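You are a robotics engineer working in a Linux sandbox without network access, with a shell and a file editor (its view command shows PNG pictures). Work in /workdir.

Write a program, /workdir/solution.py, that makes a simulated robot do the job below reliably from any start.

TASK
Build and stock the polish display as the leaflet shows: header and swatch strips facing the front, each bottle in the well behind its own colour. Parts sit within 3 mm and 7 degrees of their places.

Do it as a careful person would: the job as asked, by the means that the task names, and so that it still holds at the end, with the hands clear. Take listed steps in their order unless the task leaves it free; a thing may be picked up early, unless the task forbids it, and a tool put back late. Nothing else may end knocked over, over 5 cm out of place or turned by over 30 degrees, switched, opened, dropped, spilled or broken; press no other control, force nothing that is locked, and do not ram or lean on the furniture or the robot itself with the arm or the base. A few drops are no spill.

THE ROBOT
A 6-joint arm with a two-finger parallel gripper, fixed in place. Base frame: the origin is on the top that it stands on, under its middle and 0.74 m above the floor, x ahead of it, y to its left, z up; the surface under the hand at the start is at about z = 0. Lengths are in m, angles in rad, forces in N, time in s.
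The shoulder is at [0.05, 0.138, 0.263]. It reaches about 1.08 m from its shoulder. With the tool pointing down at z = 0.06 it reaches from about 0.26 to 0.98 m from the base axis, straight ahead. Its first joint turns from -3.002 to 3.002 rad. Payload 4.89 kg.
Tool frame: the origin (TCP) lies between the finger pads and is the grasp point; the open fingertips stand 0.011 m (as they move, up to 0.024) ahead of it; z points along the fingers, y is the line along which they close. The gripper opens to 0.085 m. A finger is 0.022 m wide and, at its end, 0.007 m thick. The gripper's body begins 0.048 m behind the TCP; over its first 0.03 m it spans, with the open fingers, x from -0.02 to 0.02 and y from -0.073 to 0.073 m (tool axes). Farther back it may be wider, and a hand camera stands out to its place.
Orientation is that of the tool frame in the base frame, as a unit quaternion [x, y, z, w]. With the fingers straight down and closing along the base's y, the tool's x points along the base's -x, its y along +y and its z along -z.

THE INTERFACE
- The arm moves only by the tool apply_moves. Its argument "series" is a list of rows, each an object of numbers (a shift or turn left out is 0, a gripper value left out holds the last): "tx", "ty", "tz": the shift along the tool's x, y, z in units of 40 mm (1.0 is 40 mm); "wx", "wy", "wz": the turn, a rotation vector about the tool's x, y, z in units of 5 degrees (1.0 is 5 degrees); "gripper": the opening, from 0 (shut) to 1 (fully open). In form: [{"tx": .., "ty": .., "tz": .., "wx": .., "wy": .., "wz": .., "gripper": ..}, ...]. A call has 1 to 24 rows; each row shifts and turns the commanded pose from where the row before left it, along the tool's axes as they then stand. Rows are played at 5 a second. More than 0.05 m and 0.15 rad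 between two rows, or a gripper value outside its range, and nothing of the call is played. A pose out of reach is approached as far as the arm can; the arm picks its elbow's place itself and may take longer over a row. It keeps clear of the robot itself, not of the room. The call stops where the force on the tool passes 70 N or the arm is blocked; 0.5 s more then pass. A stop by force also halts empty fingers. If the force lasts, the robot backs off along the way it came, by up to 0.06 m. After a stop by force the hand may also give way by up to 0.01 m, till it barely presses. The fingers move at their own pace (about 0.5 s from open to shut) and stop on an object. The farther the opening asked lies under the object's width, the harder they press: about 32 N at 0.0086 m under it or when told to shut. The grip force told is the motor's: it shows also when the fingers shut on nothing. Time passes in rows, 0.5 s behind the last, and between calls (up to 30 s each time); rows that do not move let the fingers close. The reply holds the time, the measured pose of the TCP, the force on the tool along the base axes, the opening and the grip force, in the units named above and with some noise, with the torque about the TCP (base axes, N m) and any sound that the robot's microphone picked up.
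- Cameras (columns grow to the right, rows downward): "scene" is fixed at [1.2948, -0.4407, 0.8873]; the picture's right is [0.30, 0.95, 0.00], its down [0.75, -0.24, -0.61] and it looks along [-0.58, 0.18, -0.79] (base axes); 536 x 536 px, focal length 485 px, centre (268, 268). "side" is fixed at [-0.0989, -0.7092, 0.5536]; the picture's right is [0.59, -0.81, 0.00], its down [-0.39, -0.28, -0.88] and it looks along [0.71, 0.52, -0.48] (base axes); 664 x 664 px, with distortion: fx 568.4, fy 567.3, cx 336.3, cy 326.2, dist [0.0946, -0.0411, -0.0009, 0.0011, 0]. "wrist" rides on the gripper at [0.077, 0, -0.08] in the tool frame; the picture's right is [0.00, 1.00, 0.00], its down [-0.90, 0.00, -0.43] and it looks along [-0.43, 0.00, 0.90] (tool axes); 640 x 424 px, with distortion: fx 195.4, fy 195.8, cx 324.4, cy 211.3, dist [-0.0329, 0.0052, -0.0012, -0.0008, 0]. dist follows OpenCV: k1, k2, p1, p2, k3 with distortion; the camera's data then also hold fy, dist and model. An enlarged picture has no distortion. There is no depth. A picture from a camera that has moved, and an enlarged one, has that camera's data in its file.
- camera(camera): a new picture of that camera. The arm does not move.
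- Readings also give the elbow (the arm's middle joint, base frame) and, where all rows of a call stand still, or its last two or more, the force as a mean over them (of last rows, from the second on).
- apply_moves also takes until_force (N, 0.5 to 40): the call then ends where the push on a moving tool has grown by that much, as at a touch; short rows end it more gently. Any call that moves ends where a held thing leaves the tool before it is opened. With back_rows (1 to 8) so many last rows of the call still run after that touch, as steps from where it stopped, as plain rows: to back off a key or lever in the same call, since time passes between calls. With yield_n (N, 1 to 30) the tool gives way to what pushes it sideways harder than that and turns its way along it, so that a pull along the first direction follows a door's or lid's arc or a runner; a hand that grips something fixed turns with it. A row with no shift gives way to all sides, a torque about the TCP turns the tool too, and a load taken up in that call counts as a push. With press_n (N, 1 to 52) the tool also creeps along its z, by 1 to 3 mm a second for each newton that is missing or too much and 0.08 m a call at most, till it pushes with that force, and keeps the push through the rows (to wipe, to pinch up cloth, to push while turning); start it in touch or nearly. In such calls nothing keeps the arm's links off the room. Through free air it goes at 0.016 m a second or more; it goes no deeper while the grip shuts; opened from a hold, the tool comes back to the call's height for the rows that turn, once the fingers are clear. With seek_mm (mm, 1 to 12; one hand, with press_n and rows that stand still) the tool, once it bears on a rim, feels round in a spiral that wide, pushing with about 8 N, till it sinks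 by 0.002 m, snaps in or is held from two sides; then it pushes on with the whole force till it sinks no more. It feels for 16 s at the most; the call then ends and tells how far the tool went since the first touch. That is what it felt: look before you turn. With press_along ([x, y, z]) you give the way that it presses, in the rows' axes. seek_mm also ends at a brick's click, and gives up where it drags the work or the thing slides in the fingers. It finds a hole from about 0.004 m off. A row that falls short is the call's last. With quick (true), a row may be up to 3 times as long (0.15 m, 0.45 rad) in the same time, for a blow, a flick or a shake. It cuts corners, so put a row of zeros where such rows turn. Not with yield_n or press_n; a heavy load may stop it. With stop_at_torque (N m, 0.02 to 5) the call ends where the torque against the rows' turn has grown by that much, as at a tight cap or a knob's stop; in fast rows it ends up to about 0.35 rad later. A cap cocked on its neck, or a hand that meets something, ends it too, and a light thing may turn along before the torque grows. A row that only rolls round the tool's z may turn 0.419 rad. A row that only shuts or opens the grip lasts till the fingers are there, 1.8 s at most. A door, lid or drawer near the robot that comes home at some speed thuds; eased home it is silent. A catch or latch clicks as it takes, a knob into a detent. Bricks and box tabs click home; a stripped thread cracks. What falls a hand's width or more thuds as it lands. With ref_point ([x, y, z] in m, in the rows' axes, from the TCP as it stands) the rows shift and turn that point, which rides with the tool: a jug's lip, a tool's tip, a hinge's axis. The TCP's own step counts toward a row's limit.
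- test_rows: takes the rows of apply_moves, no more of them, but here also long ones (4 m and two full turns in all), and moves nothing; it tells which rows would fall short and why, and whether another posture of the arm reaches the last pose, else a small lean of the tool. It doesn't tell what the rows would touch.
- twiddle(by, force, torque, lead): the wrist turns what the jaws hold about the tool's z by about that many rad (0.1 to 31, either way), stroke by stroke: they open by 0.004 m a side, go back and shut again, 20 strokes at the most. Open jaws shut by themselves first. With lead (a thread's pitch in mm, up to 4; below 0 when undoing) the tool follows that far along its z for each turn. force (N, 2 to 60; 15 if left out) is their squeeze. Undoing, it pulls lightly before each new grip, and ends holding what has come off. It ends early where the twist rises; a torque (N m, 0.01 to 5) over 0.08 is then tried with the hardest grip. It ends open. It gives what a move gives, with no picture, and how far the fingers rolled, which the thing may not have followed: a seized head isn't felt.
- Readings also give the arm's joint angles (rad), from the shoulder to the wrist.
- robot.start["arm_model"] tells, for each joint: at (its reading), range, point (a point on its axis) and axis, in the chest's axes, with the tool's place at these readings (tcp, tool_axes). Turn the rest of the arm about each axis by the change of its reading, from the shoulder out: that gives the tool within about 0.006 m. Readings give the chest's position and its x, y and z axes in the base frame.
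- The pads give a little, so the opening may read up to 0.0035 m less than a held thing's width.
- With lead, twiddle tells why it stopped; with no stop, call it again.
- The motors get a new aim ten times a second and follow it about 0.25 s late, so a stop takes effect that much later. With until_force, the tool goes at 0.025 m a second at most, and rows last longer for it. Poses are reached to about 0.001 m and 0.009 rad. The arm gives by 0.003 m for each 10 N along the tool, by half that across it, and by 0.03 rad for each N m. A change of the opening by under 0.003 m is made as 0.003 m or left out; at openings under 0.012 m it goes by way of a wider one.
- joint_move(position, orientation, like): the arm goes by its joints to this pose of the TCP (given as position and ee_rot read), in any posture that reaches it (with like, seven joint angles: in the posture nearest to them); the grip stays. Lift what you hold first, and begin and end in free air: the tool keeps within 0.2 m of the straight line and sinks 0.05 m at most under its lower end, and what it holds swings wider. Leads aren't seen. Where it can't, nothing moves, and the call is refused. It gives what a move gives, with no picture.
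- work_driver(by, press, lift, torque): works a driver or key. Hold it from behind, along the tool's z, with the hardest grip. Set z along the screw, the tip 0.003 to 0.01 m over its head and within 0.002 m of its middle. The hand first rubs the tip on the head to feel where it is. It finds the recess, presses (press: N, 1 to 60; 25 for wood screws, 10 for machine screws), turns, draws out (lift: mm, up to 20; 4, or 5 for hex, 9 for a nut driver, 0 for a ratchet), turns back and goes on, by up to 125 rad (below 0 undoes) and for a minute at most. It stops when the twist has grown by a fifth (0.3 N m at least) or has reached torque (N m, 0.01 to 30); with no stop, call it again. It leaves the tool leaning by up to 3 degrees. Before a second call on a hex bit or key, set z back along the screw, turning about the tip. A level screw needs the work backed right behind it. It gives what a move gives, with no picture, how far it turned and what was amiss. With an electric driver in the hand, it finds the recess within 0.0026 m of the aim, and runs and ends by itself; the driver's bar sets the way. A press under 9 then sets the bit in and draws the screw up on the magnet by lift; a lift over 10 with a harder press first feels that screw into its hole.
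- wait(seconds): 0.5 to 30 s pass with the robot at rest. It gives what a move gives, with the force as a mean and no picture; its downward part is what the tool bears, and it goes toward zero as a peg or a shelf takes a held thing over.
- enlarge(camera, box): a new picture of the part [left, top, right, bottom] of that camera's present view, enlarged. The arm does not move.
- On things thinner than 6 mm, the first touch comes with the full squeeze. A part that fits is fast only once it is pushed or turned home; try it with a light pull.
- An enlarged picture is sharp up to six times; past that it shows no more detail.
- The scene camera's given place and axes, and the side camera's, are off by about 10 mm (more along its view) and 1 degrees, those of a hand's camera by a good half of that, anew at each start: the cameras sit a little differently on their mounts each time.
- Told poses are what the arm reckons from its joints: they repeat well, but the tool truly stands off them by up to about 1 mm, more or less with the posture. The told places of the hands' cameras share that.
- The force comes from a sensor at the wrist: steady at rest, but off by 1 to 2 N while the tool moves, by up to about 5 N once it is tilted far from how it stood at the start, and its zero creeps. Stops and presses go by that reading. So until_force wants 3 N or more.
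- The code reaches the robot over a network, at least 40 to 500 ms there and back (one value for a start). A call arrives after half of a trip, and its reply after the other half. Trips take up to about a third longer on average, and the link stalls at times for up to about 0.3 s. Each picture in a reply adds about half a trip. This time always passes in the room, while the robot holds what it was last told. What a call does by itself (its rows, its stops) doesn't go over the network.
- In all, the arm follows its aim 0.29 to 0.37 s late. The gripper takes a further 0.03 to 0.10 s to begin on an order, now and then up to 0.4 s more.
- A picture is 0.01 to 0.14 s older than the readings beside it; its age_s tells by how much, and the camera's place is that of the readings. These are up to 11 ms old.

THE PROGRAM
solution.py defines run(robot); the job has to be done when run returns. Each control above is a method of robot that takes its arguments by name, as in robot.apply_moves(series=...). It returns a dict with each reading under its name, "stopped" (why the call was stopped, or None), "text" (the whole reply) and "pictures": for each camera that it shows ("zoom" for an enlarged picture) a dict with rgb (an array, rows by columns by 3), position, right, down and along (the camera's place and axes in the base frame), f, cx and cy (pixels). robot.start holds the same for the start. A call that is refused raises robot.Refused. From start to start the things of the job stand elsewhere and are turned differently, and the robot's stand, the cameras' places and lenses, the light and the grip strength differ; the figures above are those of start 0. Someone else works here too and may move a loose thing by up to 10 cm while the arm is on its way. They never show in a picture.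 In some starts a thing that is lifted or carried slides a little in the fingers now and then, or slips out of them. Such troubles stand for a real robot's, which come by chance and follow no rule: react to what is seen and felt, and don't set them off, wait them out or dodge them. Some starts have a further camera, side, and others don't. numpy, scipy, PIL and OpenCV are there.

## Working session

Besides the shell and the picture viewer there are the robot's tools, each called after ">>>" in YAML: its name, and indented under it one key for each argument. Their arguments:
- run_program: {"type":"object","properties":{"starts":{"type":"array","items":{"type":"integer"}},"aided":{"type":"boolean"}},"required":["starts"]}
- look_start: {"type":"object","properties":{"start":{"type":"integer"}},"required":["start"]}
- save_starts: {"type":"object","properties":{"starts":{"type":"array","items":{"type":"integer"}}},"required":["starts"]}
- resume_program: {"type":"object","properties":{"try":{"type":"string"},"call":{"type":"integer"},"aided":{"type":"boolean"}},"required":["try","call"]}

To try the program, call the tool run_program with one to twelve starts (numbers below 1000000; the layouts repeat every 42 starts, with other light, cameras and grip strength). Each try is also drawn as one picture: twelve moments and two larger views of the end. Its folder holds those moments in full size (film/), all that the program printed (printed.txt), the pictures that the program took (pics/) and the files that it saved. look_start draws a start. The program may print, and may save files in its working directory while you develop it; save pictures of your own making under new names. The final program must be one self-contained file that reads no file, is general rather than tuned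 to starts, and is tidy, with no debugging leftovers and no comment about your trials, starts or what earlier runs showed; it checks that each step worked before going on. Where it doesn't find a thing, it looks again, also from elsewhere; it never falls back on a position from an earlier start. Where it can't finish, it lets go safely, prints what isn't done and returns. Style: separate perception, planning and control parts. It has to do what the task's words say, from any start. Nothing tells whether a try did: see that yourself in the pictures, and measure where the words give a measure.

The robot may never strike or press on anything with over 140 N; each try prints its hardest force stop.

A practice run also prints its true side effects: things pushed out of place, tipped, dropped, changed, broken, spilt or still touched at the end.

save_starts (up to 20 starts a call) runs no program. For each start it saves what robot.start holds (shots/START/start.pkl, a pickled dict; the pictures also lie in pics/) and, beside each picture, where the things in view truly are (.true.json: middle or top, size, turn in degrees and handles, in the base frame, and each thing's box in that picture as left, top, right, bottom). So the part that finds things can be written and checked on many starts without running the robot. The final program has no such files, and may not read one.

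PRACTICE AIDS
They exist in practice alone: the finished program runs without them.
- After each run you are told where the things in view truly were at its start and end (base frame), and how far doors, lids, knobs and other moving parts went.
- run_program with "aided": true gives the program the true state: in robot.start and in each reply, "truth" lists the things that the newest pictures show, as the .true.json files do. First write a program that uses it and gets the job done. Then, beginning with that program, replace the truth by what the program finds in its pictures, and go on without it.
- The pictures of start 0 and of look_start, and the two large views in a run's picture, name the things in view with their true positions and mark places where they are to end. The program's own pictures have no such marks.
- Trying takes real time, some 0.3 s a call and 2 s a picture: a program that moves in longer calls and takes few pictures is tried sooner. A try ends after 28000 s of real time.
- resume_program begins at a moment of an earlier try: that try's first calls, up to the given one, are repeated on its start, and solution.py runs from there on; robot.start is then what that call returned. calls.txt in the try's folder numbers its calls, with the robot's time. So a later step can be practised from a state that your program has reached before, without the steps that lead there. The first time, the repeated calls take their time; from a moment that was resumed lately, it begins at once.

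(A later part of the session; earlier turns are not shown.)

```bash
cd /workdir && cat src/45_world.py src/50_plan.py src/55_steps.py
```

```text
# ----------------------------------------------------------------------------
# Perception: what stands where
# ----------------------------------------------------------------------------
class Kind:
    """A sort of part: how it is found and how it is handled. Given in mm and degrees.

    levels: heights at which it may stand, in its holder or on it; lean: how far it can lean in its holder;
    support: the share of its edges that a picture must meet;
    width and opening: its size across the fingers, and their gap round it;
    spots: where the fingertips may go (x, z); tilt: the favoured tilt of the hand;
    hover: the height over its seat from which it is lined up.
    """

    def __init__(self, name, shape, count=1, levels=(0,), lean=0, support=0.3,
                 width=0, opening=0, spots=(), tilt=0, hover=0):
        self.name, self.shape, self.count, self.support = name, shape, count, support
        self.lean, self.tilt, self.spots = lean, tilt, np.array(spots) / 1000
        self.width, self.opening, self.hover = width / 1000, opening / 1000, hover / 1000
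        self.levels = np.array(levels) / 1000

    def rests(self, upset=False):
        """How it may stand at the start or, if upset, after a fall or a knock."""
        rests = [pose(Z * z) for z in self.levels[:1 if self.lean and not upset else None]]
        if upset and self.lean:
            rests += [pose(Z * self.levels[0], roll=roll) for roll in (-self.lean, self.lean)]
        if upset and self.shape is BOTTLE:
            rests.append(pose(Z * (self.levels[0] + BOTTLE.bounds[1, 0]), pitch=90))
        return rests

    def sway(self, upset=False):
        """Doubt about its tilt, about its own axes."""
        return np.array([0.3 + self.lean / 5, 0.3, 0.3]) + 1.5 * upset


BASES, LEAFLETS = Kind("base", BASE), Kind("leaflet", LEAFLET, support=0.2)
HEADERS = Kind("header", HEADER, 1, (4, 16), 12, 0.40, 4, 20, [(0, 98)], 25, 52)
SIDES = Kind("side", SIDE, 2, (4, 16), 12, 0.34, 8, 22, [(4, 70), (16, 72)], 5, 36)
TIERS = Kind("tier", TIER, 2, (2, 17), 0, 0.38, 53, 61, [(0, 1.5), (-20, 1.5), (20, 1.5)], 0, 56)
BOTTLES = Kind("bottle", BOTTLE, 12, (3, 17), 0, 0.35, 16.8, 32, [(0, 48)], 10, 88)
STRIPS = Kind("strip", STRIP, 3, (4, 10), 11, 0.45, 4, 16, [(0, 13)], 10, 30)
LOOSE_KINDS = (HEADERS, SIDES, TIERS, BOTTLES, STRIPS)


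class Part:
    """A thing on the table. Once fitted, place is where it belongs in the base's frame."""

    def __init__(self, kind, T, support=0.0, views=(), upset=False):
        self.kind, self.shape, self.pose, self.support = kind, kind.shape, T, support
        self.views, self.upset, self.place, self.colour = list(views), upset, None, None

    @property
    def way_up(self):
        """The direction in which it comes free: along itself if it stands, else straight up."""
        return self.pose[:3, 2] if lean_of(self.pose) < 20 else Z

    def unlike(self, other):
        """How different two parts of one kind are: by colour if they have one, else by place."""
        if self.colour is None:
            return apart(self.pose, other.pose)[0]
        change = self.colour - other.colour
        return np.linalg.norm(change - 0.5 * change.mean())

    def extent(self, margin=0.008):
        return apply(self.pose, corners(self.shape.bounds + [[-margin], [margin]]))

    def overlaps(self, other):
        if apart(self.pose, other.pose)[0] > 0.3:
            return False
        return distance_to(apply(self.pose, skin(self.shape.cores)), other.pose, other.shape.boxes).min() < 0.001


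def assembly(parts, origin):
    """The parts as one shape in the origin's frame."""
    return Shape([moved_edges(inv(origin) @ p.pose, p.shape.edges) for p in parts], BASE.boxes)


class World:
    """The parts as last seen. Its methods take pictures that were made already and move nothing."""

    def __init__(self):
        self.parts, self.base, self.leaflet = [], None, None

    def loose(self, *kinds):
        return [p for p in self.parts if p.kind in kinds and p.place is None]

    def fitted(self):
        return [p for p in self.parts if p.place is not None]

    def others(self, without):
        return [p for p in (*self.parts, self.leaflet) if p and p not in without]

    def solids(self, *without):
        return [(p.pose, p.shape.boxes) for p in self.others(without)]

    def blockers(self, *without):
        return [(p.pose, p.shape.cores) for p in self.others(without) if p is not self.leaflet]

    def find_base(self, views, centre, radius):
        """Likely bases, best first, in pictures whose camera is not adjusted yet."""
        found = search(views, BASE, BASES.rests(), centre, radius, BASES.support, lift=15, lean=1.5)
        return [Part(BASES, pose((*T[:2, 3], 0), yaw_of(T)), support) for T, support in found]

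    def adjust_wrist(self, views):
        """Fits the wrist camera's mount and the base together, from pictures of the base from all sides."""
        level = pose((*self.base.pose[:2, 3], 0), yaw_of(self.base.pose))
        reaches = (0.003, 0.0015, 0.001, 0.001)
        if len(views) < 5:
            reaches = (0.024, 0.016, 0.012, 0.008, 0.005, *reaches)
        self.base.pose, self.base.support = fit(views, BASE, level, spread((20, 20, 1), (0.05, 0.05, 5)),
                                                reaches=reaches, camera_doubt=spread(8, 1))
        return self.base.support > BASES.support

    def adjust_fixed(self, views):
        """Fits a fixed camera's mount to the parts; False if it does not see them."""
        shape = assembly(self.parts, np.eye(4))
        return bool(views) and align_camera(views, shape, self.blockers()) > 0.25

    def find_leaflet(self, views):
        found = search(views, LEAFLET, [pose(roll=-30)], self.base.pose[:3, 3], 0.35, LEAFLETS.support)
        self.leaflet = Part(LEAFLETS, *found[0]) if found else None

    def sight(self, views, kinds, centre, radius, upset=False):
        """Everything in the pictures that looks like a part of one of these kinds."""
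        blockers = [(p.pose, p.shape.cores) for p in self.fitted()]
        return [Part(kind, T, support, views, upset) for kind in LOOSE_KINDS if views and kind in kinds
                for T, support in search(views, kind.shape, kind.rests(upset), centre, radius, kind.support,
                                         kind.count, blockers, upset, lean=kind.sway(upset))]

    def choose(self, sightings, wanted, gone=()):
        """The clearest sightings that run into nothing else, as many of each kind as wanted."""
        chosen = []
        for part in sorted(sightings, key=lambda p: (LOOSE_KINDS.index(p.kind), -p.support)):
            if (part.support > part.kind.support and sum(p.kind is part.kind for p in chosen) < wanted.count(part.kind)
                    and not any(part.overlaps(p) for p in (*self.others(gone), *chosen))):
                chosen.append(part)
        return chosen

    def study(self, part, more_views=(), facing=None):
        """Settles a sighted part's pose, the way that it faces, and its colour; False if it does not hold up.

        A strip or the header has to show its print, unless the way that it faced before is given.
        """
        views = [*part.views, *more_views]
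        blockers = self.blockers(part, *(p for p in self.loose(part.kind) if part.overlaps(p)))
        part.pose, part.support = fit(views, part.shape, part.pose,
                                      resting_doubt(part.pose, lean=part.kind.sway(part.upset)), blockers)
        if part.kind in (STRIPS, HEADERS):
            ways = [part.pose, part.pose @ pose(yaw=180)]
            if facing is None:
                marks = np.nan_to_num([print_contrast(views, part.shape, T, blockers) for T in ways], nan=0.25)
            else:
                marks = np.array([T[:3, 0] @ facing[:3, 0] + 1 for T in ways])
            part.pose = ways[marks.argmax()]
            part.pose, part.support = fit(views, part.shape, part.pose, spread(1, 0.5), blockers)
            part.support *= marks.max() > 0.2
        if part.kind in (STRIPS, BOTTLES):
            part.colour = (strip_colour if part.kind is STRIPS else lacquer_colour)(views, part.pose, blockers)
            part.support *= np.isfinite(part.colour).all()
        if part.upset: log("  study", part.kind.name, ps(part.pose), part.support, part.colour)  # dev
        return part.support > part.kind.support

    def sort_out(self, sightings, wanted, more_views):
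        """Studies all sightings of the survey, and takes the best of them for the loose parts."""
        for part in sightings:
            self.study(part, more_views)
        self.parts = [self.base]
        self.parts += self.choose(sightings, wanted)

    def confirm(self, part, views):
        """Refines the pose of a part that is about to be taken; False if it is not there."""
        doubt = resting_doubt(part.pose, lift=0.3, lean=0.4 * part.kind.sway())
        T, support = fit(views, part.shape, part.pose, doubt, self.blockers(part))
        if len(views) == 1 or support < part.kind.support: log("  confirm", part.kind.name, ps(inv(part.pose) @ T), round(support, 2))  # dev
        if support > part.kind.support:
            part.pose = T
        return support > part.kind.support

    def missing(self, views, centre, radius):
        """The loose parts near the centre that the pictures should show and do not."""
        near = [p for p in self.loose(*LOOSE_KINDS) if np.linalg.norm((p.pose[:3, 3] - centre)[:2]) < radius]
        return [p for p in near if sum(visible(view, p.shape, p.pose, self.blockers(p)).sum() for view in views) > 40
                and not self.confirm(p, views)]

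    def track_held(self, part, views, pads):
        """Follows a part that may have slid between the finger pads; False if it is not seen."""
        part.pose, part.support = trace_slide(views, part.shape, part.pose, pads, 30 if part.kind is BOTTLES else 12,
                                              spread((2, 1, 2), (0.4, 1.5, 0.7)), self.blockers(part))
        return part.support > 0.25

    def track_released(self, part, views):
        """Follows a part that was let go at its seat and may have stuck above it; False if it is not seen."""
        middle = part.pose @ pose(part.shape.bounds.mean(0))
        part.pose, part.support = trace_slide(views, part.shape, part.pose, middle, 12,
                                              spread(2, (3, 1.5, 1)), self.blockers(part))
        return part.support > 0.25

    def shift_display(self, T):
        motion = T @ inv(self.base.pose)
        for part in self.fitted():
            part.pose = motion @ part.pose

    def track_display(self, views):
        """Follows small shifts of the base with all that is on it; False if it is not there."""
        T, support = fit(views, assembly(self.fitted(), self.base.pose), self.base.pose,
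                         spread((5, 5, 0.1), (0.02, 0.02, 3)), self.blockers(), (0.005, 0.003, 0.0015, 0.001))
        log("  display", ps(inv(self.base.pose) @ T), round(support, 2))  # dev
        if support > BASES.support:
            self.shift_display(T)
        return support > BASES.support

    def find_display(self, views):
        shape = assembly(self.fitted(), self.base.pose)
        centre = self.base.pose[:3, 3]
        found = search(views, shape, [pose(centre * Z)], centre, 0.16, BASES.support, lift=0.3, lean=0.05)
        if found:
            self.shift_display(found[0][0])
        return bool(found)

    def track_play(self, part, views):
        """Refines where a fitted part stands within the play of its seat."""
        T, support = fit(views, part.shape, part.pose, spread((0.6, 0.6, 0.1), (0.15, 0.1, 0.3)),
                         self.blockers(part), (0.0015, 0.001))
        log("  play", part.kind.name, ps(inv(self.base.pose @ part.place) @ T), round(support, 2))  # dev
        if support > 0.3:
            part.pose = T

    def misfit(self, part, place):
        """How far the part is from the place: at its worst corner's height, at its middle, and in angle."""
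        error = inv(self.base.pose @ place) @ part.pose
        foot = corners(part.shape.bounds * [1, 1, 0])
        middle = part.shape.bounds.mean(0)
        angle = lean_of(error) if part.kind is BOTTLES else apart(np.eye(4), error)[1]
        return apply(error, foot)[:, 2].max(), np.linalg.norm(apply(error, middle) - middle), angle

# ----------------------------------------------------------------------------
# Planning: reach, clearance and routes
# ----------------------------------------------------------------------------
SHOULDER = np.array([0.06, 0.0, 0.263])
UPPER_ARM, FOREARM, WRIST_OFFSET, WRIST_LINK, HAND_LENGTH = 0.425, 0.392, 0.134, 0.1, 0.242
OVER_BOTTLES = 0.1
JOINT_RANGES = np.radians([(-165, 165), (-90, 108), (15, 155), (-60, 265), (25, 155), (-172, 172)])


def tool_pose(xyz, heading, tilt=0.0, roll=0.0):
    """Fingers down with the camera on the side of the heading; tilt swings the fingers that way."""
    return pose(xyz, heading, -tilt, 180) @ pose(roll=roll)


def heading_of(T):
    return np.degrees(np.arctan2(T[0, 1], -T[1, 1]))


def posture(T):
    """Joint angles for a tool pose, and points along the forearm and the wrist."""
    outer = T[:3, 3] - HAND_LENGTH * T[:3, 2]
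    x, y, _ = outer - SHOULDER
    q1 = np.arctan2(y, x) - np.arcsin(min(1.0, WRIST_OFFSET / np.hypot(x, y)))
    ahead, left = np.array([np.cos(q1), np.sin(q1), 0]), np.array([-np.sin(q1), np.cos(q1), 0])
    link = unit(np.cross(T[:3, 2], left))
    inner = outer - WRIST_LINK * link
    out, up = (inner - SHOULDER) @ ahead, inner[2] - SHOULDER[2]
    q3 = np.arccos(np.clip((out ** 2 + up ** 2 - UPPER_ARM ** 2 - FOREARM ** 2) / (2 * UPPER_ARM * FOREARM), -1, 1))
    q2 = np.arctan2(out, up) - np.arctan2(FOREARM * np.sin(q3), UPPER_ARM + FOREARM * np.cos(q3))
    q4, q5 = q2 + q3 + np.arctan2(link[2], link @ ahead), np.arccos(T[:3, 2] @ left)
    elbow = SHOULDER + UPPER_ARM * (np.sin(q2) * ahead + np.cos(q2) * Z)
    spine = np.vstack([np.linspace(elbow, inner - WRIST_OFFSET * left, 6), inner, outer])
    return np.array([q1, q2, q3, q4, q5, np.arctan2(link @ T[:3, 1], -link @ T[:3, 0])]), spine


def in_reach(T):
    q, spine = posture(T)
    clear_of_shoulder = np.hypot(*(spine[-1] - SHOULDER)[:2]) > 0.24
    return clear_of_shoulder and ((JOINT_RANGES[:, 0] < q) & (q < JOINT_RANGES[:, 1])).all()


def leg(A, B, step=0.045, turn_step=0.135):
    """Poses from A to B, eased at both ends; the wrist turns the way that its range allows."""
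    change = np.degrees(posture(B)[0] - posture(A)[0])
    turn = wrap(heading_of(B) - heading_of(A))
    if abs(change[5]) > 90:
        turn += 360 * round((change[0] - change[5] - turn) / 360)
    rest = rotvec((pose(yaw=turn) @ A)[:3, :3].T @ B[:3, :3])
    length = max(apart(A, B)[0] / step, (np.radians(abs(turn)) + np.linalg.norm(rest)) / turn_step)
    k = np.arange(int(np.ceil(length)) + 2)
    pace = np.minimum(3, np.minimum(k + 1, len(k) - k))
    return [frame((pose(yaw=s * turn) @ A @ twist([0, 0, 0, *(s * rest)]))[:3, :3],
                  A[:3, 3] + s * (B - A)[:3, 3]) for s in np.cumsum(pace) / pace.sum()]


def clearance(T, points, solids):
    """How far the arm, and the points that ride on its tool, stay from the solids (5 cm at most)."""
    points, spine, least = apply(T, points), posture(T)[1], 0.05
    low, high = points.min(0) - least, points.max(0) + least
    for place, boxes in solids:
        least = min(least, distance_to(spine, place, boxes).min() - 0.065)
        hull = apply(place, corners(np.array([boxes[:, 0].min(0), boxes[:, 1].max(0)])))
        if (hull.min(0) < high).all() and (hull.max(0) > low).all():
            near = ((points > hull.min(0) - 0.05) & (points < hull.max(0) + 0.05)).all(1)
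            least = min(least, distance_to(points[near], place, boxes).min(initial=1.0))
    return least


def routes(start, goal, points, solids):
    """Ways from start to goal that keep clear, lowest first: up, across and down."""
    ends = [min(0.012, clearance(T, points, solids) - 0.002) for T in (start, goal)]
    span = goal[:3, 3] - start[:3, 3]

    def clear(poses, margin, floor=-1.0):
        return all(in_reach(T) and apply(T, points)[:, 2].min() > floor
                   and clearance(T, points, solids) > margin for T in poses)

    short = np.linalg.norm(span[:2]) < 0.02
    if clear(leg(start, goal, 0.02), *((min(ends),) if short else (0.018, OVER_BOTTLES))):
        yield leg(start, goal)
    lowest = min(start[2, 3], goal[2, 3])
    for ramp, height, (swing_a, swing_b) in product((0, 0.3), lowest + np.arange(0.02, 0.42, 0.025),
                                                    ((0, 0), (0, 1), (1, 0))):
        first = shifted(start, ramp * span * [1, 1, 0] + Z * max(0, height - start[2, 3]))
        last = raised(goal, max(0, height - goal[2, 3]))
        stops = [first, last]
        if swing_a or swing_b:
            stops.insert(1, frame((first if swing_a else last)[:3, :3], (first + last)[:3, 3] / 2))
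        if (all(in_reach(T) for T in stops)
                and all(clear(leg(A, B, 0.02), 0.018, OVER_BOTTLES) for A, B in zip(stops, stops[1:]))
                and clear(leg(start, first, 0.02), ends[0]) and clear(leg(last, goal, 0.02), ends[1])):
            stops = [start, *stops, goal]
            yield [T for A, B in zip(stops, stops[1:]) if max(apart(A, B)) > 1e-4 for T in leg(A, B)]

# ----------------------------------------------------------------------------
# Planning: where to look, the leaflet's steps, grasps and the ways into the seats
# ----------------------------------------------------------------------------
def circle(centre, radius, height=0.03):
    return np.c_[ring(*centre[:2], radius)[:, :2], np.full(20, height)]


def viewpoints(eye, target, mount, now, headings=range(0, 360, 20), roll=0):
    """Tool poses that put the wrist camera at the eye, with the target clear of the fingers; handiest first."""
    sight, options = np.subtract(target, eye), []
    for heading in headings:
        tilt = np.degrees(np.arctan2(sight @ pose(yaw=heading)[:3, 0], -sight[2])) + 7
        T = tool_pose(eye, heading, tilt, roll) @ pose(-mount[:3, 3])
        if in_reach(T):
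            options.append((abs(tilt) + 0.1 * np.degrees(abs(posture(T)[0][5] - posture(now)[0][5])), T))
    return [T for _, T in sorted(options, key=lambda option: option[0])[:4]]


def zones_round(base, onlooker):
    """Middles of the patches of table to search: first those beside the base and on the onlooker's side of it."""
    front = np.sign(apply(inv(base), onlooker)[1])
    spots = [(0, 0.13), (-0.33, 0.1), (0.33, 0.1), (0, -0.15), (-0.33, -0.2), (0.33, -0.2),
             (0, 0.42), (-0.33, 0.4), (0.33, 0.4), (-0.6, 0), (0.6, 0)]
    centres = [apply(base, (x, front * y, 0)) for x, y in spots]
    return [c for c in centres if 0.15 < np.hypot(*c[:2]) < 1.15]


ROWS = [pose((0, -0.066, 0.006)), pose((0, -0.010, 0.0552)), pose((0, 0.046, 0.090))]
ROW_NAMES = ("bottom", "middle", "top")


class Step:
    """One part to fit: its place in the base's frame, and the earlier steps whose parts bear it."""

    def __init__(self, name, kind, place, bearers=()):
        self.name, self.kind, self.place, self.bearers = name, kind, place, bearers
        self.part, self.failures = None, 0

    @property
    def done(self):
        return self.part is not None and self.part.place is not None

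    def seat(self, base):
        """The place in the robot's frame, following the play of the parts that bear it."""
        if not self.bearers:
            return base @ self.place
        ends = apply(base, [(x / 1000, *self.place[1:3, 3]) for x in SIDES_X])
        moved = np.array([apply(step.part.pose @ inv(base @ step.place), end)
                          for step, end in zip((self.bearers[0], self.bearers[-1]), ends)])
        turn = np.degrees(np.cross(unit(ends[1] - ends[0]), unit(moved[1] - moved[0]))[2])
        return pose(moved.mean(0), turn) @ pose(-ends.mean(0)) @ base @ self.place


def leaflet_steps():
    """All steps in the leaflet's order; rows run from the bottom up, wells from left to right."""
    sides = [Step(f"{name} side", SIDES, pose((x / 1000, 0.028, 0.006), 90))
             for name, x in zip(("left", "right"), SIDES_X)]
    tiers = [Step(f"{name} tier", TIERS, row, sides) for name, row in zip(ROW_NAMES[1:], ROWS[1:])]
    rows = list(zip(ROW_NAMES, ROWS, ([], tiers[:1], tiers[1:])))
    strips = [Step(f"{name} strip", STRIPS, row @ pose((0, -0.019, 0.006)), tier) for name, row, tier in rows]
    bottles = [Step(f"bottle {k} of the {name} row", BOTTLES, row @ pose((x / 1000, 0.007, 0.004)), tier)
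               for name, row, tier in rows for k, x in enumerate(WELLS_X, 1)]
    return [*sides, *tiers, *strips, *bottles, Step("header", HEADERS, pose((0, 0.084, 0.088)), sides)]


def strips_by_row(strips):
    """Cream, silver and gold, told apart by how yellow they are."""
    silver, cream, gold = sorted(strips, key=lambda part: part.colour[0] - part.colour[2])
    return cream, silver, gold


def grasp_pose(kind, spot, heading, tilt):
    """The tool's pose in the part's frame that puts the lowest corner of the fingertips at the spot."""
    tips = tool_pose((spot[0], 0, spot[1] + 0.011 * np.sin(np.radians(abs(tilt)))), heading, tilt)
    return tips @ pose((0, 0, -finger_tip(kind.width)))


class Grasp:
    """A way to take a part.

    tool: the tool's pose on the gripped part; give: how the part's frame moves as the fingers
    close on it; turn: how the part is turned in its seat.
    """

    def __init__(self, tool, give, turn):
        self.tool, self.give, self.turn = tool, give, turn

    def on(self, part, lift=0.0):
        return shifted(part.pose @ self.give @ self.tool, lift * part.way_up)


def grasps(part, seat, solids):
    """Ways to take a part that also suit its seat, best first.

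    A bottle is round, so it may be taken from any side and set down either way across its row.
    A strip has play in its holder, so it may be taken leaning away from what is near.
    """
    kind, options, floor = part.kind, [], part.extent(0)[:, 2].min() * (lean_of(part.pose) > 45)
    outline = np.vstack([corners(b) for b in hand_boxes(kind.opening)])
    gives, seat_turns, headings = [np.eye(4)], (0,), (0, 180)
    if kind is BOTTLES:
        gives, seat_turns, headings = [pose(yaw=spin) for spin in range(0, 360, 15)], (-90, 90), (0,)
    elif kind is STRIPS and lean_of(part.pose) < 2:
        gives = [pose(roll=roll) for roll in (0, -4, 4)]
    for (k, spot), heading, tilt, give in product(enumerate(kind.spots), headings, range(-45, 46, 5), gives):
        G = grasp_pose(kind, spot, heading, tilt)
        T = part.pose @ give @ G
        if in_reach(T) and in_reach(raised(T, 0.08)) and apply(T, outline)[:, 2].min() > floor:
            q = posture(T)[0]
            strain = 40 * max(0, q[2] - 2.35) + 100 * max(0, 0.5 - q[2]) + 2 * abs(q[5]) * (kind is BOTTLES)
            options.append((abs(tilt - kind.tilt) + max(0, -tilt) + 12 * k + 5 * lean_of(give) + strain, G, give))
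    options.sort(key=lambda option: option[0])
    hand, tried = skin(hand_boxes(kind.opening)), set()
    for margin in (0.006, 0.002, -0.003):
        for k, (_, G, give) in enumerate(options):
            if k in tried or clearance(part.pose @ give @ G, hand, solids) < margin:
                continue
            rooms = {turn: clearance(seat @ pose(yaw=turn) @ G, hand, solids) for turn in seat_turns
                     if all(in_reach(raised(seat @ pose(yaw=turn) @ G, z)) for z in (0, kind.hover))}
            if rooms and max(rooms.values()) > margin:
                tried.add(k)
                yield Grasp(G, give, pose(yaw=max(rooms, key=rooms.get)))


def way_in(kind, end):
    """A part's poses in its seat's frame, from just over the seat to a firm push into it.

    Sides and strips fit their slots closely end to end. They dip one end in short
    of the slot's end, slide up against it, and only then lower the other end.
    """
    half = kind.shape.bounds[1, 0]

    def at(height, out=0.0, dip=0.0, back=0.0):
        corner = pose((end * half, 0, 0))
        return pose((end * out / 1000, back / 1000, height / 1000)) @ corner @ pose(pitch=end * dip) @ inv(corner)

    if kind in (SIDES, STRIPS):
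        depth, low, dip = (14, 8.5, 4.0) if kind is SIDES else (8, 3, 2.6)
        stops = [at(depth + 4, -2.5, dip), at(low, -2.5, dip), at(low, 1.2, dip), at(low, 1.2), at(low - 1)]
    elif kind is TIERS:
        stops = [at(40, back=-3), at(19, back=-3), at(16)]
    elif kind is HEADERS:
        stops = [at(36), at(16.5), at(16, back=2), at(15, back=-2), at(14)]
    else:
        stops = [at(15)]
    poses, foot = stops[:1], corners(kind.shape.bounds)
    for A, B in zip(stops, [*stops[1:], at(-4)]):
        count = int(np.ceil(np.abs(apply(B, foot) - apply(A, foot)).max() / 0.0025))
        poses += [A @ twist(as_twist(inv(A) @ B) * k / count) for k in range(1, count + 1)]
    return poses
```

```bash
cd /workdir && cat src/60_arm.py src/70_job.py
```

```text
# ----------------------------------------------------------------------------
# Control: the arm, the gripper and the cameras
# ----------------------------------------------------------------------------
class Arm:
    """Follows lists of tool poses and keeps the latest readings."""

    def __init__(self, robot):
        self.robot = robot
        self.read(robot.start)
        self.aim = self.pose

    def read(self, reply):
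        self.reply = reply
        self.pose = frame(Rotation.from_quat(reply["ee_rot"]).as_matrix(), reply["position"])
        self.gap, self.force = reply["finger_gap"], np.array(reply["ft_force"])

    @staticmethod
    def rows(start, poses):
        units = np.repeat([0.04, np.radians(5)], 3)
        return [dict(zip(("tx", "ty", "tz", "wx", "wy", "wz"), (as_twist(inv(A) @ B) / units).tolist()))
                for A, B in zip([start, *poses], poses)]

    def can_follow(self, poses):
        """The robot's own word on whether it reaches these poses in turn."""
        picked = poses[::-int(np.ceil(len(poses) / 24))][::-1]
        try:
            return "fall short" not in self.robot.test_rows(series=self.rows(self.aim, picked))["text"]
        except self.robot.Refused:
            return False

    def follow(self, poses, gap=None, **guard):
        """Goes through the poses, one a row. False if something stopped it."""
        for k in range(0, len(poses), 24):
            series = self.rows(self.aim, poses[k:k + 24])
            if gap is not None:
                series[0]["gripper"] = gap / 0.085
            self.read(self.robot.apply_moves(series=series, **guard))
            if self.reply["stopped"]:
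                self.aim = self.pose
                return False
            self.aim = poses[k:k + 24][-1]
        return True

    def settle(self):
        """Lets the arm come to rest in free air, and drops any drift of the aim from the readings."""
        self.read(self.robot.wait(seconds=0.5))
        distance, angle = apart(self.aim, self.pose)
        if distance > 0.001 or angle > 0.5:
            self.aim = self.pose

    def go(self, goal, **guard):
        return self.follow(leg(self.aim, goal), **guard)

    def feel(self, goal, force, step):
        """Creeps to the goal. False if the push grew by the force before that."""
        count = int(np.ceil(apart(self.aim, goal)[0] / step)) or 1
        line = np.linspace(self.aim[:3, 3], goal[:3, 3], count + 1)[1:]
        return self.follow([frame(goal[:3, :3], xyz) for xyz in line], until_force=force)

    def stir(self, radius):
        """Leans lightly on what the tool has met and circles once, so that a near miss slips in."""
        angles = np.linspace(0, 2 * np.pi, 9)
        path = [(radius * np.cos(a), radius * np.sin(a), -depth) for a, depth in zip(angles, np.linspace(0.001, 0.002, 9))]
        self.follow([shifted(self.aim, by) for by in (*path, (0, 0, -0.002))])

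    def seek(self, force=10, radius=4):
        """Lets the robot feel round for a seat straight below the tool."""
        self.follow([self.aim] * 3, press_n=force, seek_mm=radius, press_along=(-self.aim[2, :3]).tolist())
        self.aim = self.pose

    def grip(self, gap):
        self.follow([self.aim], gap)


class Eyes:
    """Takes pictures of given points."""

    def __init__(self, robot, arm):
        self.robot, self.arm = robot, arm
        self.cameras = {name: Camera(name, picture) for name, picture in robot.start["pictures"].items()}
        self.wrist = self.cameras["wrist"]
        self.fixed = [name for name in self.cameras if name != "wrist"]
        self.mount = inv(arm.pose) @ self.wrist.told

    def look(self, points, name="wrist"):
        """A list with a picture of the points, empty if the camera does not face them."""
        camera, hand = self.cameras[name], hand_boxes(self.arm.gap)
        on_hand = camera is self.wrist
        told = self.arm.pose @ self.mount if on_hand else camera.told
        window = camera.window(told, points)
        if window is None:
            return []
        picture = self.robot.enlarge(camera=name, box=window)["pictures"]["zoom"]
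        picture = dict(picture, position=told[:3, 3])
        return [View(camera, picture, [(self.arm.pose, hand[:-1] if on_hand else hand)])]

    def look_fixed(self, points):
        return [view for name in self.fixed for view in self.look(points, name)]

# ----------------------------------------------------------------------------
# The job
# ----------------------------------------------------------------------------
class Setback(Exception):
    """A step did not work."""


class Lost(Setback):
    """A part is not where it was thought to be."""


class Job:
    def __init__(self, robot):
        self.arm = Arm(robot)
        self.eyes = Eyes(robot, self.arm)
        self.world = World()
        self.steps = leaflet_steps()
        self.held = self.hold = self.origin = None

    # -- getting about -------------------------------------------------------
    def move(self, poses, gap=None):
        if not self.arm.follow(poses, gap):
            self.check_grip()
            raise Setback("a move was stopped: " + self.arm.reply["stopped"])

    def ways(self, start, goal, gap, part=None, hold=None):
        """Clear routes for the hand, and for the part if it holds one."""
        points = skin(hand_boxes(gap), 0.012)
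        if part:
            points = np.vstack([points, apply(hold, skin(part.shape.boxes, 0.012))])
        return routes(start, goal, points, self.world.solids(part))

    def travel(self, goal, gap=None):
        for path in islice(self.ways(self.arm.aim, goal, max(self.arm.gap, gap or 0), self.held, self.hold), 12):
            if self.arm.can_follow(path):
                self.move(path, gap)
                return self.arm.settle()
        raise Setback("there is no clear way")

    def rise(self, height):
        self.move(leg(self.arm.aim, raised(self.arm.aim, height), 0.02))
        self.arm.settle()

    def stand(self, eye, target, **choices):
        """Puts the wrist camera at the eye, facing the target; False if it cannot get there."""
        for T in viewpoints(eye, target, self.eyes.mount, self.arm.aim, **choices):
            with suppress(Setback):
                self.travel(T)
                return True
        return False

    # -- finding things ------------------------------------------------------
    def scan(self, centre, radius, turn=0.0, base_views=None):
        """Pictures of a patch of table from two opposite sides."""
        views, across = [], (self.world.base.pose @ pose(yaw=turn))[:3, 1]
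        for side in (-1, 1):
            eye = np.array([*centre[:2], 0.41]) + side * 0.15 * across
            inward = unit((SHOULDER - eye) * [1, 1, 0]) * np.sign(np.hypot(*(eye - SHOULDER)[:2]) - 0.55)
            if any(self.stand(eye + pull * inward, (*centre[:2], 0.03)) for pull in (0, 0.06, 0.12, 0.18)):
                views += self.eyes.look(circle(centre, radius))
                if base_views is not None:
                    base_views += self.eyes.look(self.world.base.extent())
        return views

    def base_guesses(self):
        for name in self.eyes.fixed:
            views = self.eyes.look(circle((0.55, 0), 0.7), name)
            yield from (part.pose[:3, 3] for part in self.world.find_base(views, (0.55, 0), 0.55)[:1])
        for bearing, distance in product((0, -35, 35, -70, 70), (0.5, 0.8)):
            yield apply(pose(yaw=bearing), (distance, 0, 0))

    def view_base(self, centre, turn, ahead, height, roll=0):
        heading = np.degrees(np.arctan2(centre[1], centre[0] - SHOULDER[0])) + 20 + turn
        return self.stand(apply(pose(centre, heading), (ahead, 0, height)), centre, headings=[heading], roll=roll)

    def find_base(self):
        """Finds the base and gives pictures of it from two sides."""
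        world, eyes = self.world, self.eyes
        for guess in self.base_guesses():
            if not self.view_base(guess, 0, 0.05, 0.41):
                continue
            found = world.find_base(eyes.look(circle(guess, 0.26)), guess, 0.18)
            if found:
                world.base = found[0]
                views = eyes.look(world.base.extent(0.02))
                if self.view_base(world.base.pose[:3, 3], 180, 0.06, 0.41):
                    views += eyes.look(world.base.extent(0.03))
                if world.adjust_wrist(views):
                    world.base.place = np.eye(4)
                    world.parts.append(world.base)
                    return views
                eyes.wrist.error = np.eye(4)
        raise Setback("the base was not found")

    def examine(self, part, facing=None):
        """Studies a sighting, if need be with closer looks from its two faces; False if it does not hold up."""
        views = self.eyes.look_fixed(part.extent(0.03))
        for side in (-1, 1):
            if self.world.study(part, views, facing):
                return True
            if self.stand(apply(pose(part.pose[:3, 3], yaw_of(part.pose)), (0, side * 0.16, 0.25)), part.pose[:3, 3]):
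                views += self.eyes.look(part.extent(0.02))
        return self.world.study(part, views, facing)

    def find_more(self, wanted, zones):
        """Searches zone after zone for more parts of the wanted kinds."""
        world = self.world
        for centre, turn in zones:
            if wanted:
                for part in world.choose(world.sight(self.scan(centre, 0.26, turn), wanted, centre, 0.26), wanted * 2):
                    if part.kind in wanted and self.examine(part):
                        wanted.remove(part.kind)
                        world.parts.append(part)

    def survey(self):
        """Finds all the parts and the leaflet, and adjusts the cameras to them."""
        world, eyes, wanted = self.world, self.eyes, [step.kind for step in self.steps]
        self.rise(max(0.0, 0.34 - self.arm.aim[2, 3]))
        base_views, sightings = self.find_base(), []
        leaflet_views = eyes.look(circle(world.base.pose[:3, 3], 0.36, 0.1))
        centres = zones_round(world.base.pose, eyes.cameras["scene"].told[:3, 3])
        for centre in centres[:3]:
            views = self.scan(centre, 0.26, 0, base_views)
            world.adjust_wrist(base_views)
            sightings += world.sight(views, wanted, centre, 0.26)
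        world.parts += world.choose(sightings, wanted)
        groups = [[p.extent(0.04) for p in world.parts if p.kind in kinds]
                  for kinds in ((BASES, STRIPS), (BOTTLES,), (SIDES, TIERS, HEADERS))]
        fixed_views = {name: [view for group in groups if group for view in eyes.look(np.vstack(group), name)]
                       for name in eyes.fixed}
        eyes.fixed = [name for name in eyes.fixed if world.adjust_fixed(fixed_views[name])]
        world.find_leaflet(leaflet_views + eyes.look_fixed(circle(world.base.pose[:3, 3], 0.36, 0.1)))
        for turn, ahead, height, roll in ((180, -0.08, 0.25, 0), (90, 0.07, 0.26, 18), (0, -0.08, 0.24, 0)):
            if self.view_base(world.base.pose[:3, 3], turn, ahead, height, roll):
                base_views += eyes.look(world.base.extent())
        world.adjust_wrist(base_views)
        for part in world.parts[1:]:
            world.study(part)
        eyes.fixed = [name for name in eyes.fixed if world.adjust_fixed(fixed_views[name])]
        world.sort_out(sightings, wanted, [view for name in eyes.fixed for view in fixed_views[name]])
        for part in world.parts[1:]:
            wanted.remove(part.kind)
        self.find_more(wanted, [(centre, turn) for turn in (60, 0) for centre in centres])

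    def find_again(self, part):
        """Looks for a part that has gone, and for its neighbours if they have too; False if it stays lost."""
        world, last, gone = self.world, part.pose[:3, 3], [part]
        zones = [(last, 0.17, 0), (last, 0.24, 60), *((c, 0.26, 0) for c in zones_round(world.base.pose, last)[:6])]
        for k, (centre, radius, turn) in enumerate(zones):
            views = self.scan(centre, radius, turn)
            if k == 0:
                gone += [p for p in world.missing(views, centre, radius) if p is not part]
            wanted = [p.kind for p in gone]
            sightings = world.sight(views, wanted, centre, radius, upset=True)
            log("zone", centre, [k.name for k in wanted], [(p.kind.name, round(p.support, 2)) for p in sightings][:6])  # dev
            for found in world.choose(sightings, wanted * 2, gone):
                alike = [p for p in gone if p.kind is found.kind]
                if alike and self.examine(found, alike[0].pose):
                    match = min(alike, key=found.unlike)
                    log("  found again", match.kind.name, ps(found.pose), round(found.support, 2), found.colour, match.colour)  # dev
                    match.pose = found.pose
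                    gone.remove(match)
            if not gone or (k and part not in gone):
                return True
        return False

    def find_display(self):
        for turn in (0, 60):
            if self.world.find_display(self.scan(self.world.base.pose[:3, 3], 0.3, turn)):
                return
        raise Setback("the display was not found")

    def read_swatches(self, strips):
        """The swatches' colours, row by row, seen from the front."""
        base, views = self.world.base.pose, []
        points = np.vstack([p.extent() for p in strips])
        for eye in ((0, -0.22, 0.27), (0, -0.17, 0.33), (0.08, -0.15, 0.38), (-0.08, -0.15, 0.38)):
            if self.stand(apply(base, eye), points.mean(0)):
                views += self.eyes.look(points)
                colours = np.vstack([swatch_colours(views, p.pose, self.world.blockers(p)) for p in strips])
                if np.isfinite(colours).all():
                    return colours
        raise Setback("the swatches could not be read")

    # -- handling ------------------------------------------------------------
    def check_grip(self):
        """Raises Lost if the fingers do not stand at the width of the part that they should hold."""
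        if self.held and abs(self.arm.gap - self.held.kind.width) > 0.003:
            self.held.pose = self.arm.pose @ self.hold
            log("  LOST at", ps(self.held.pose), "from", ps(self.origin), self.arm.gap, self.arm.reply["stopped"])  # dev
            kind, self.held = self.held.kind, None
            self.arm.grip(max(kind.opening, self.arm.gap + 0.01))
            self.arm.go(raised(self.arm.aim, 0.05))
            raise Lost("it is not in the fingers")

    def reach_down(self, goal, kind):
        """Lowers the open fingers round a part; False if they do not get there."""
        arm = self.arm
        for may_spread in (kind is TIERS, False):
            if arm.feel(goal, 6, 0.005) or apart(arm.pose, goal)[0] < 0.003:
                return True
            log("  touch", ps(inv(goal) @ arm.pose))  # dev
            if not may_spread:
                return False
            # A tier may lie hard by the other one: the fingertips nudge that aside.
            arm.go(raised(arm.aim, 0.002))
            arm.grip(kind.opening + 0.014)
            arm.grip(kind.opening)

    def plan_grasp(self, step):
        """The best grasp that the robot reaches and can carry to the seat, and that has not failed yet."""
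        part, seat = step.part, step.seat(self.world.base.pose)
        for grasp in islice(grasps(part, seat, self.world.solids(part)), step.failures, 60):
            over_seat = raised(seat @ grasp.turn @ grasp.tool, part.kind.hover + 0.005)
            carries = self.ways(grasp.on(part, 0.035), over_seat, part.kind.width, part, inv(grasp.tool))
            carry = next(carries, None)
            if carry and self.arm.can_follow([*leg(self.arm.aim, grasp.on(part, 0.1), 0.2, 0.5), grasp.on(part)]):
                return grasp
        raise Setback("there is no way to take it")

    def pick(self, step):
        """Takes the step's part. Gives the turn with which it is to be seated."""
        arm, part, kind, grasp = self.arm, step.part, step.kind, self.plan_grasp(step)
        above = part.extent(0)[:, 2].max() - apply(grasp.on(part), Z * finger_tip(kind.width))[2] + 0.025
        log("pick", step.name, ps(part.pose), "grasp", ps(grasp.give @ grasp.tool), yaw_of(grasp.turn))  # dev
        self.travel(grasp.on(part, above), kind.opening)
        if not self.world.confirm(part, self.eyes.look(part.extent())):
            raise Lost("it was moved")
        goal = grasp.on(part)
        self.move(leg(arm.aim, grasp.on(part, above - 0.02)))
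        if not self.reach_down(goal, kind):
            self.rise(above)
            raise Lost("the fingers met something beside it")
        arm.settle()
        self.hold = inv(grasp.tool @ twist(as_twist(inv(goal) @ arm.pose) * [1, 0, 1, 0, 1, 0]))
        arm.grip(0)
        self.held, self.origin = part, part.pose @ grasp.give
        self.check_grip()
        self.move(leg(arm.aim, shifted(arm.aim, 0.03 * part.way_up), 0.02))
        arm.settle()
        self.check_grip()
        return grasp.turn

    def line_up(self, step, turn):
        """Hovers over the seat and measures both it and the held part. Gives the seat."""
        arm, world, part = self.arm, self.world, self.held
        for _ in range(3):
            self.travel(raised(step.seat(world.base.pose) @ turn @ inv(self.hold), part.kind.hover))
            self.check_grip()
            part.pose = arm.pose @ self.hold
            views = self.eyes.look(world.base.extent()) + self.eyes.look(part.extent())
            if world.track_display(views):
                break
            self.find_display()
        else:
            raise Setback("the display is not seen clearly")
        pads = arm.pose @ pose((0, 0, finger_tip(arm.gap) - 0.012))
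        seen = world.track_held(part, views[-1:] + self.eyes.look_fixed(part.extent(0.02)), pads)
        log("  in hand", ps(inv(arm.pose @ self.hold) @ part.pose), round(part.support, 2))  # dev
        truth_log(self, part)  # dev
        if not seen:
            raise Setback("the part is not seen in the fingers")
        self.hold = inv(arm.pose) @ part.pose
        for bearer in step.bearers:
            world.track_play(bearer.part, views)
        return step.seat(world.base.pose) @ turn

    def insert(self, seat, attempt):
        """Lowers the held part into its seat; True if it got to the bottom."""
        arm, kind = self.arm, self.held.kind
        end = np.sign(self.hold[0, 0]) * (-1) ** attempt
        path = [seat @ T @ inv(self.hold) for T in way_in(kind, end)]

        def height():
            return apply(inv(seat) @ arm.pose @ self.hold, np.zeros(3))[2]

        self.move(leg(arm.aim, frame(path[0][:3, :3], (*path[0][:2, 3], arm.aim[2, 3]))))
        if arm.feel(path[0], 6, 0.02):
            arm.follow(path[1:], until_force=12)
            log("  down", ps(inv(seat) @ arm.pose @ self.hold), arm.force, arm.reply["ft_torque"], (arm.reply["stopped"] or "")[:18])  # dev
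            for radius in (0.0012, 0.0018) * (kind is BOTTLES):
                if 0.002 < height() < 0.011:
                    arm.stir(radius)
                    arm.feel(raised(arm.aim, -height() - 0.003), 10, 0.0025)
                    log("  stir", ps(inv(seat) @ arm.pose @ self.hold), arm.force, arm.reply["ft_torque"])  # dev
            if height() > 0.002 and attempt and kind is not BOTTLES:
                arm.seek()
                log("  seek", ps(inv(seat) @ arm.pose @ self.hold), arm.force, arm.reply["ft_torque"])  # dev
        self.check_grip()
        return height() < 0.002

    def release(self, T):
        """Lets go of the held part, which is thought to stand at T, and lifts the fingers off it."""
        arm, part = self.arm, self.held
        arm.aim = arm.pose
        arm.grip(part.kind.opening)
        part.pose, self.held = T, None
        self.rise(0.055)

    def check_seated(self, step, views):
        part = step.part
        seen = self.world.track_released(part, views + self.eyes.look_fixed(part.extent(0.02)))
        height, shift, angle = self.world.misfit(part, step.place)
        log("  seated", ps(inv(self.world.base.pose @ step.place) @ part.pose), round(part.support, 2), np.array([height * 1000, shift * 1000, angle]))  # dev
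        truth_log(self, part)  # dev
        if not seen:
            raise Lost("it is not seen at its place")
        if height > 0.003 or shift > 0.0028 or angle > 5:
            raise Setback("it does not sit right")
        part.place = step.place

    def put(self, step, turn):
        for attempt in range(5):
            seat = self.line_up(step, turn)
            if self.insert(seat, attempt):
                self.release(seat)
                views = self.eyes.look(self.world.base.extent()) + self.eyes.look(step.part.extent())
                self.world.track_display(views)
                step.part.pose = step.seat(self.world.base.pose) @ turn
                return self.check_seated(step, views[-1:])
            self.rise(max(0.01, raised(seat @ inv(self.hold), step.kind.hover)[2, 3] - self.arm.aim[2, 3]))
        raise Setback("it does not go in")

    def put_back(self):
        """Sets the held part down where it was taken from."""
        with suppress(Setback):
            self.travel(raised(self.origin @ inv(self.hold), 0.04))
            self.insert(self.origin, 1)
        if self.held:
            self.arm.feel(raised(self.arm.aim, -self.arm.aim[2, 3]), 5, 0.01)
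            self.release(self.arm.pose @ self.hold)

    def install(self, step):
        """Does one step, with a few tries."""
        for _ in range(6):
            try:
                return self.put(step, self.pick(step))
            except Setback as setback:
                print(f"{step.name}: {setback}")
                log("SETBACK", step.name, setback, ps(self.arm.pose), self.arm.gap)  # dev
                step.failures += not isinstance(setback, Lost)
                if self.held:
                    self.put_back()
                if step.failures > 2 or (isinstance(setback, Lost) and not self.find_again(step.part)):
                    return

    # -- the leaflet's steps -------------------------------------------------
    def steps_for(self, kind):
        return [step for step in self.steps if step.kind is kind]

    def assign(self, kind):
        """Gives each step of this kind its part."""
        steps, parts = self.steps_for(kind), self.world.loose(kind)
        if len(parts) < len(steps):
            raise Setback(f"only {len(parts)} of {len(steps)} of the kind '{kind.name}' were found")
        if kind is STRIPS:
            parts = strips_by_row(parts)
        elif kind is BOTTLES:
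            swatches = self.read_swatches([step.part for step in self.steps_for(STRIPS)])
            STATE["colours"] = (swatches, [p.colour for p in parts])  # dev
            parts = [parts[k] for k in match_colours(swatches, [p.colour for p in parts])]
        else:
            parts.sort(key=lambda p: np.hypot(*p.pose[:2, 3]))
        for step, part in zip(steps, parts):
            step.part = part

    def build(self):
        self.survey()
        for kind in (SIDES, TIERS, STRIPS, BOTTLES, HEADERS):
            self.assign(kind)
            for step in self.steps_for(kind):
                self.install(step)
                if not step.done and "STRICT": raise Setback("strict")  # dev
                if not step.done and kind is not BOTTLES:
                    raise Setback(f"the {step.name} is not in its place")


def run(robot):
    job = Job(robot)
    job = DEV(job, robot)  # dev
    try:
        job.build()
    except Setback as setback:
        print("Stopped:", setback)
        log("STOPPED", setback)  # dev
    with suppress(Setback):
        job.rise(max(0.0, 0.36 - job.arm.aim[2, 3]))
    undone = [step.name for step in job.steps if not step.done]
    undone = undone[:1]  # dev
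    print("Not done: " + ", ".join(undone) if undone else "The display is built and stocked.")
    FINISH(job)  # dev
```

```bash
cd /workdir && cat hooks.py build.py edit.py dev.py; cat /tmp/a6.py; ls runs | tail -30; nproc
```

```text
import time,pickle,atexit
np.set_printoptions(precision=2,suppress=True,linewidth=170,legacy='1.25')
STATE={'pics':[]}
def ps(T):
    e=Rotation.from_matrix(T[:3,:3]).as_euler('ZYX',degrees=True)
    return '(%.1f %.1f %.1f | %.1f %.1f %.1f)'%(*(T[:3,3]*1000),*e)
def log(*a):
    if 'out' in STATE: print('%4.0f #%d'%(STATE['job'].arm.reply['time_s'],len(STATE['pics'])),*[round(x,4) if isinstance(x,float) else x for x in a],flush=True,file=STATE['out'])
def truth_of(part):
    tr=STATE.get('truth')
    if not tr: return
    T=part.pose;c=apply(T,part.shape.bounds.mean(0));size=sorted(part.shape.bounds[1]-part.shape.bounds[0])
    same=[t for t in tr.values() for t in t if np.allclose(sorted(t['size']),size,atol=0.002)]
    if same:
        t=min(same,key=lambda t:np.linalg.norm(t['centre']-c))
        if np.linalg.norm(t['centre']-c)<0.025: return t['name'].split()[0],(t['centre']-c)@T[:3,:3]*1000,'yaw %.1f'%wrap(t['yaw']-yaw_of(T)),'tilt',t['tilt']
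def truth_log(job,part):
    t=truth_of(part)
    if t: log('    truth',*t)
def DEV(job,robot):
    import sys
    STATE['out']=open('log.txt','w');STATE['job']=job
    enlarge=robot.enlarge
    def look(**kw):
        r=enlarge(**kw);j=job
        if 'truth' in r:
            tr=r['truth'] if isinstance(r['truth'],list) else r['truth']['things']
            STATE.setdefault('truth',{})[kw['camera']]=tr
            for t in tr:
                old=STATE.setdefault('where',{}).setdefault(t['name'],[]);c=np.array(t['centre'])
                if not any(np.linalg.norm(c-o)<0.008 for o in old):
                    old.append(c)
                    if 'surveyed' in STATE and not any(np.linalg.norm(apply(p.pose if p is not j.held else j.arm.pose@j.hold,p.shape.bounds.mean(0))-c)<0.012 for p in j.world.parts): log('    TRUTH elsewhere',t['name'],t['centre'],t['yaw'],t['tilt'])
                if t['tilt']>3 and STATE.setdefault('tilted',{}).get(t['name'])!=t['tilt']:
                    STATE['tilted'][t['name']]=t['tilt'];log('    TRUTH tilt',t['name'],t['centre'],t['yaw'],t['tilt'])
        f=sys._getframe(1);names=[]
        while f: names.append(f.f_code.co_name);f=f.f_back
        tag=[n for n in names if n not in('look','look_fixed','<listcomp>','<genexpr>','<dictcomp>')][0]
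        STATE['pics'].append(dict(tag=tag,camera=kw['camera'],tool=j.arm.pose,gap=j.arm.gap,held=j.held and j.world.parts.index(j.held),hold=j.hold,errors={n:c.error for n,c in j.eyes.cameras.items()},leaflet=j.world.leaflet and j.world.leaflet.pose,parts=[(p.kind.name,p.pose,p.place) for p in j.world.parts],truth=STATE.get('truth',{}).get(kw['camera']),pic={k:v for k,v in r['pictures']['zoom'].items() if k!='rgb'}))
        if kw['camera']=='wrist':STATE['pics'][-1]['pic']['position']=(j.arm.pose@j.eyes.mount)[:3,3]
        return r
    robot.enlarge=look
    survey,build=job.survey,job.build
    def surveyed():
        survey();w=job.world
        log('SURVEY base',ps(w.base.pose),round(w.base.support,2),'leaflet',w.leaflet and (ps(inv(w.base.pose)@w.leaflet.pose),round(w.leaflet.support,2)),job.eyes.fixed)
        for n,c in job.eyes.cameras.items(): log('  cam',n,as_twist(c.error)*np.repeat([1e3,57.3],3))
        for p in w.parts[1:]: log('  part',p.kind.name,ps(p.pose),round(p.support,2),p.colour if p.colour is not None else '',*(truth_of(p) or ()))
        STATE['surveyed']=[(p.kind.name,p.pose,p.colour) for p in w.parts]
        if 'AFTER_SURVEY' in globals(): AFTER_SURVEY(job)
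    def built():
        try: build()
        except Setback: raise
        except Exception: FINISH(job);raise
    job.survey,job.build=surveyed,built
    return job
def FINISH(job):
    log('END',[s.name for s in job.steps if not s.done])
    pickle.dump(dict(pics=STATE['pics'],colours=STATE.get('colours'),surveyed=STATE.get('surveyed'),errors={n:c.error for n,c in job.eyes.cameras.items()},leaflet=job.world.leaflet and job.world.leaflet.pose,final=[(s.name,s.part and s.part.pose,s.place) for s in job.steps],base=job.world.base and job.world.base.pose),open('log.pkl','wb'));STATE['out'].close()
import glob,sys,re
def source(dev=(),upto='99'):
    fs=[f for f in sorted(glob.glob('/workdir/src/*.py')) if f.split('/')[-1][:2]<=upto]
    s='\n'.join(open(f).read() for f in fs)
    if not dev: return ''.join(l for l in s.splitlines(True) if not l.rstrip().endswith('# dev'))
    return s+'\n'+'\n'.join(open(f).read() for f in dev)
if __name__=='__main__':
    open('/workdir/solution.py','w').write(source(sys.argv[1:]))
def sub(p,a,b):
    p='/workdir/'+p;s=open(p).read();assert s.count(a)>=1,(p,a);open(p,'w').write(s.replace(a,b))
def between(p,a,b,new):
    p='/workdir/'+p;s=open(p).read();i=s.index(a);j=s.index(b,i) if b else len(s);open(p,'w').write(s[:i]+new+s[j:])
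import pickle,time,json,glob,os,sys
sys.path.insert(0,'/workdir')
from build import source
_s=source(['/workdir/hooks.py']);exec(compile(_s,'/tmp/all.py','exec'));open('/tmp/all.py','w').write(_s)
from vv import sheet
np.set_printoptions(precision=2,suppress=True,linewidth=170,legacy='1.25')
def overlay(view,items,scale=1.5,gamma=0.8,blockers=()):
    im=cv2.resize((255*(view.rgb/255.)**gamma).astype(np.uint8),None,fx=scale,fy=scale,interpolation=cv2.INTER_CUBIC)
    for shape,T in items:
        E=shape.edges[visible(view,shape,T,blockers)]
        for p in view.project(apply(T,E[:,:3])):cv2.circle(im,tuple(((p+.5)*scale*16-8).astype(int).tolist()),12,(0,255,0),-1,cv2.LINE_AA,4)
    return im
def ps(T):
    e=Rotation.from_matrix(T[:3,:3]).as_euler('ZYX',degrees=True)
    return '(%.1f %.1f %.1f | %.2f %.2f %.2f)'%(*(T[:3,3]*1000),*e)
def stpose(st):return frame(Rotation.from_quat(st['ee_rot']).as_matrix(),st['position'])
SH=dict(leaflet=LEAFLET,base=BASE,side=SIDE,tier=TIER,header=HEADER,cream=STRIP,silver=STRIP,gold=STRIP,strip=STRIP)
def shape_of(n):return SH.get(n.split()[-1],SH.get(n.split()[0],BOTTLE))
class Run:
    def __init__(s,name):
        s.dir=glob.glob(f'/workdir/runs/{name}*')[0];s.all=pickle.load(open(s.dir+'/log.pkl','rb'));s.log=s.all if isinstance(s.all,list) else s.all['pics']
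        s.files=sorted(glob.glob(s.dir+'/pics/*zoom*.png'),key=lambda f:int(os.path.basename(f).split('_')[0]))
        s.cams={}
        for f in glob.glob(s.dir+'/pics/000_*.png'):
            n=f.split('_')[-1][:-4];j=json.load(open(f[:-4]+'.json'));j['rgb']=cv2.imread(f)[...,::-1];s.cams[n]=Camera(n,j)
        for n,e in ({'wrist':s.log[-1]['error']} if isinstance(s.all,list) else s.all['errors']).items(): s.cams[n].error=e
    def view(s,k):
        "k counts from 1"
        L=s.log[k-1];h=hand_boxes(L['gap'])
        return View(s.cams[L['camera']],dict(L['pic'],rgb=cv2.imread(s.files[k-1])[...,::-1].copy()),[(L['tool'],h[:-1] if L['camera']=='wrist' else h)])
def crop(view,items,pts,scale=4,gamma=0.8,blockers=()):
    uv=view.project(pts);lo=np.clip(uv.min(0),0,view.size).astype(int);hi=np.clip(uv.max(0),0,view.size).astype(int)
    return overlay(view,items,scale,gamma,blockers)[lo[1]*scale:hi[1]*scale,lo[0]*scale:hi[0]*scale]
def strip_of(ims,out='/tmp/m.png'):
    H=max(i.shape[0] for i in ims)
    cv2.imwrite(out,np.hstack([np.pad(i,((0,H-i.shape[0]),(0,6),(0,0))) for i in ims])[...,::-1])
exec(open('/workdir/dev.py').read())
def world_at(R,k):
    w=World();K={k.name:k for k in (BASES,*LOOSE_KINDS)}
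    for n,T,pl in R.log[k-1]['parts']:
        p=Part(K[n],T);p.place=pl;w.parts.append(p)
    w.base=w.parts[0];return w
for name,ks,kind in (('018_start7',(30,31),SIDES),('018_start7',(75,76),STRIPS),('018_start7',(100,101),STRIPS),('018_start4',(39,40),SIDES),('018_start6',(241,242),HEADERS),('018_start8',(239,240),BOTTLES),('018_start6',(48,49),TIERS)):
    R=Run(name);V=[R.view(k) for k in ks];w=world_at(R,ks[0]);t=time.time()
    tool=R.log[ks[0]-2]['tool'];c=tool[:3,3]*[1,1,0]
    print(name,[R.log[k-1]['tag'] for k in ks],'missing',[(p.kind.name,ps(p.pose)) for p in w.missing(V,c,0.17)])
    for p in w.sight(V,[kind],c,0.17,True)[:4]:
        s=p.support;w.study(p,[],w.base.pose);print('   ',ps(p.pose),round(s,2),round(p.support,2))
    print('   %.1fs'%(time.time()-t))
006_start0
007_start0
008_start0
009_start0
010_start0
010_start17
010_start28
010_start33
010_start9
011_start0
012_start11
013_start0
014_start21
014_start29
014_start8
015_start0
016_start13
016_start33
017_start0
017_start13
017_start21
017_start33
018_start1
018_start2
018_start33
018_start4
018_start5
018_start6
018_start7
018_start8
2
```

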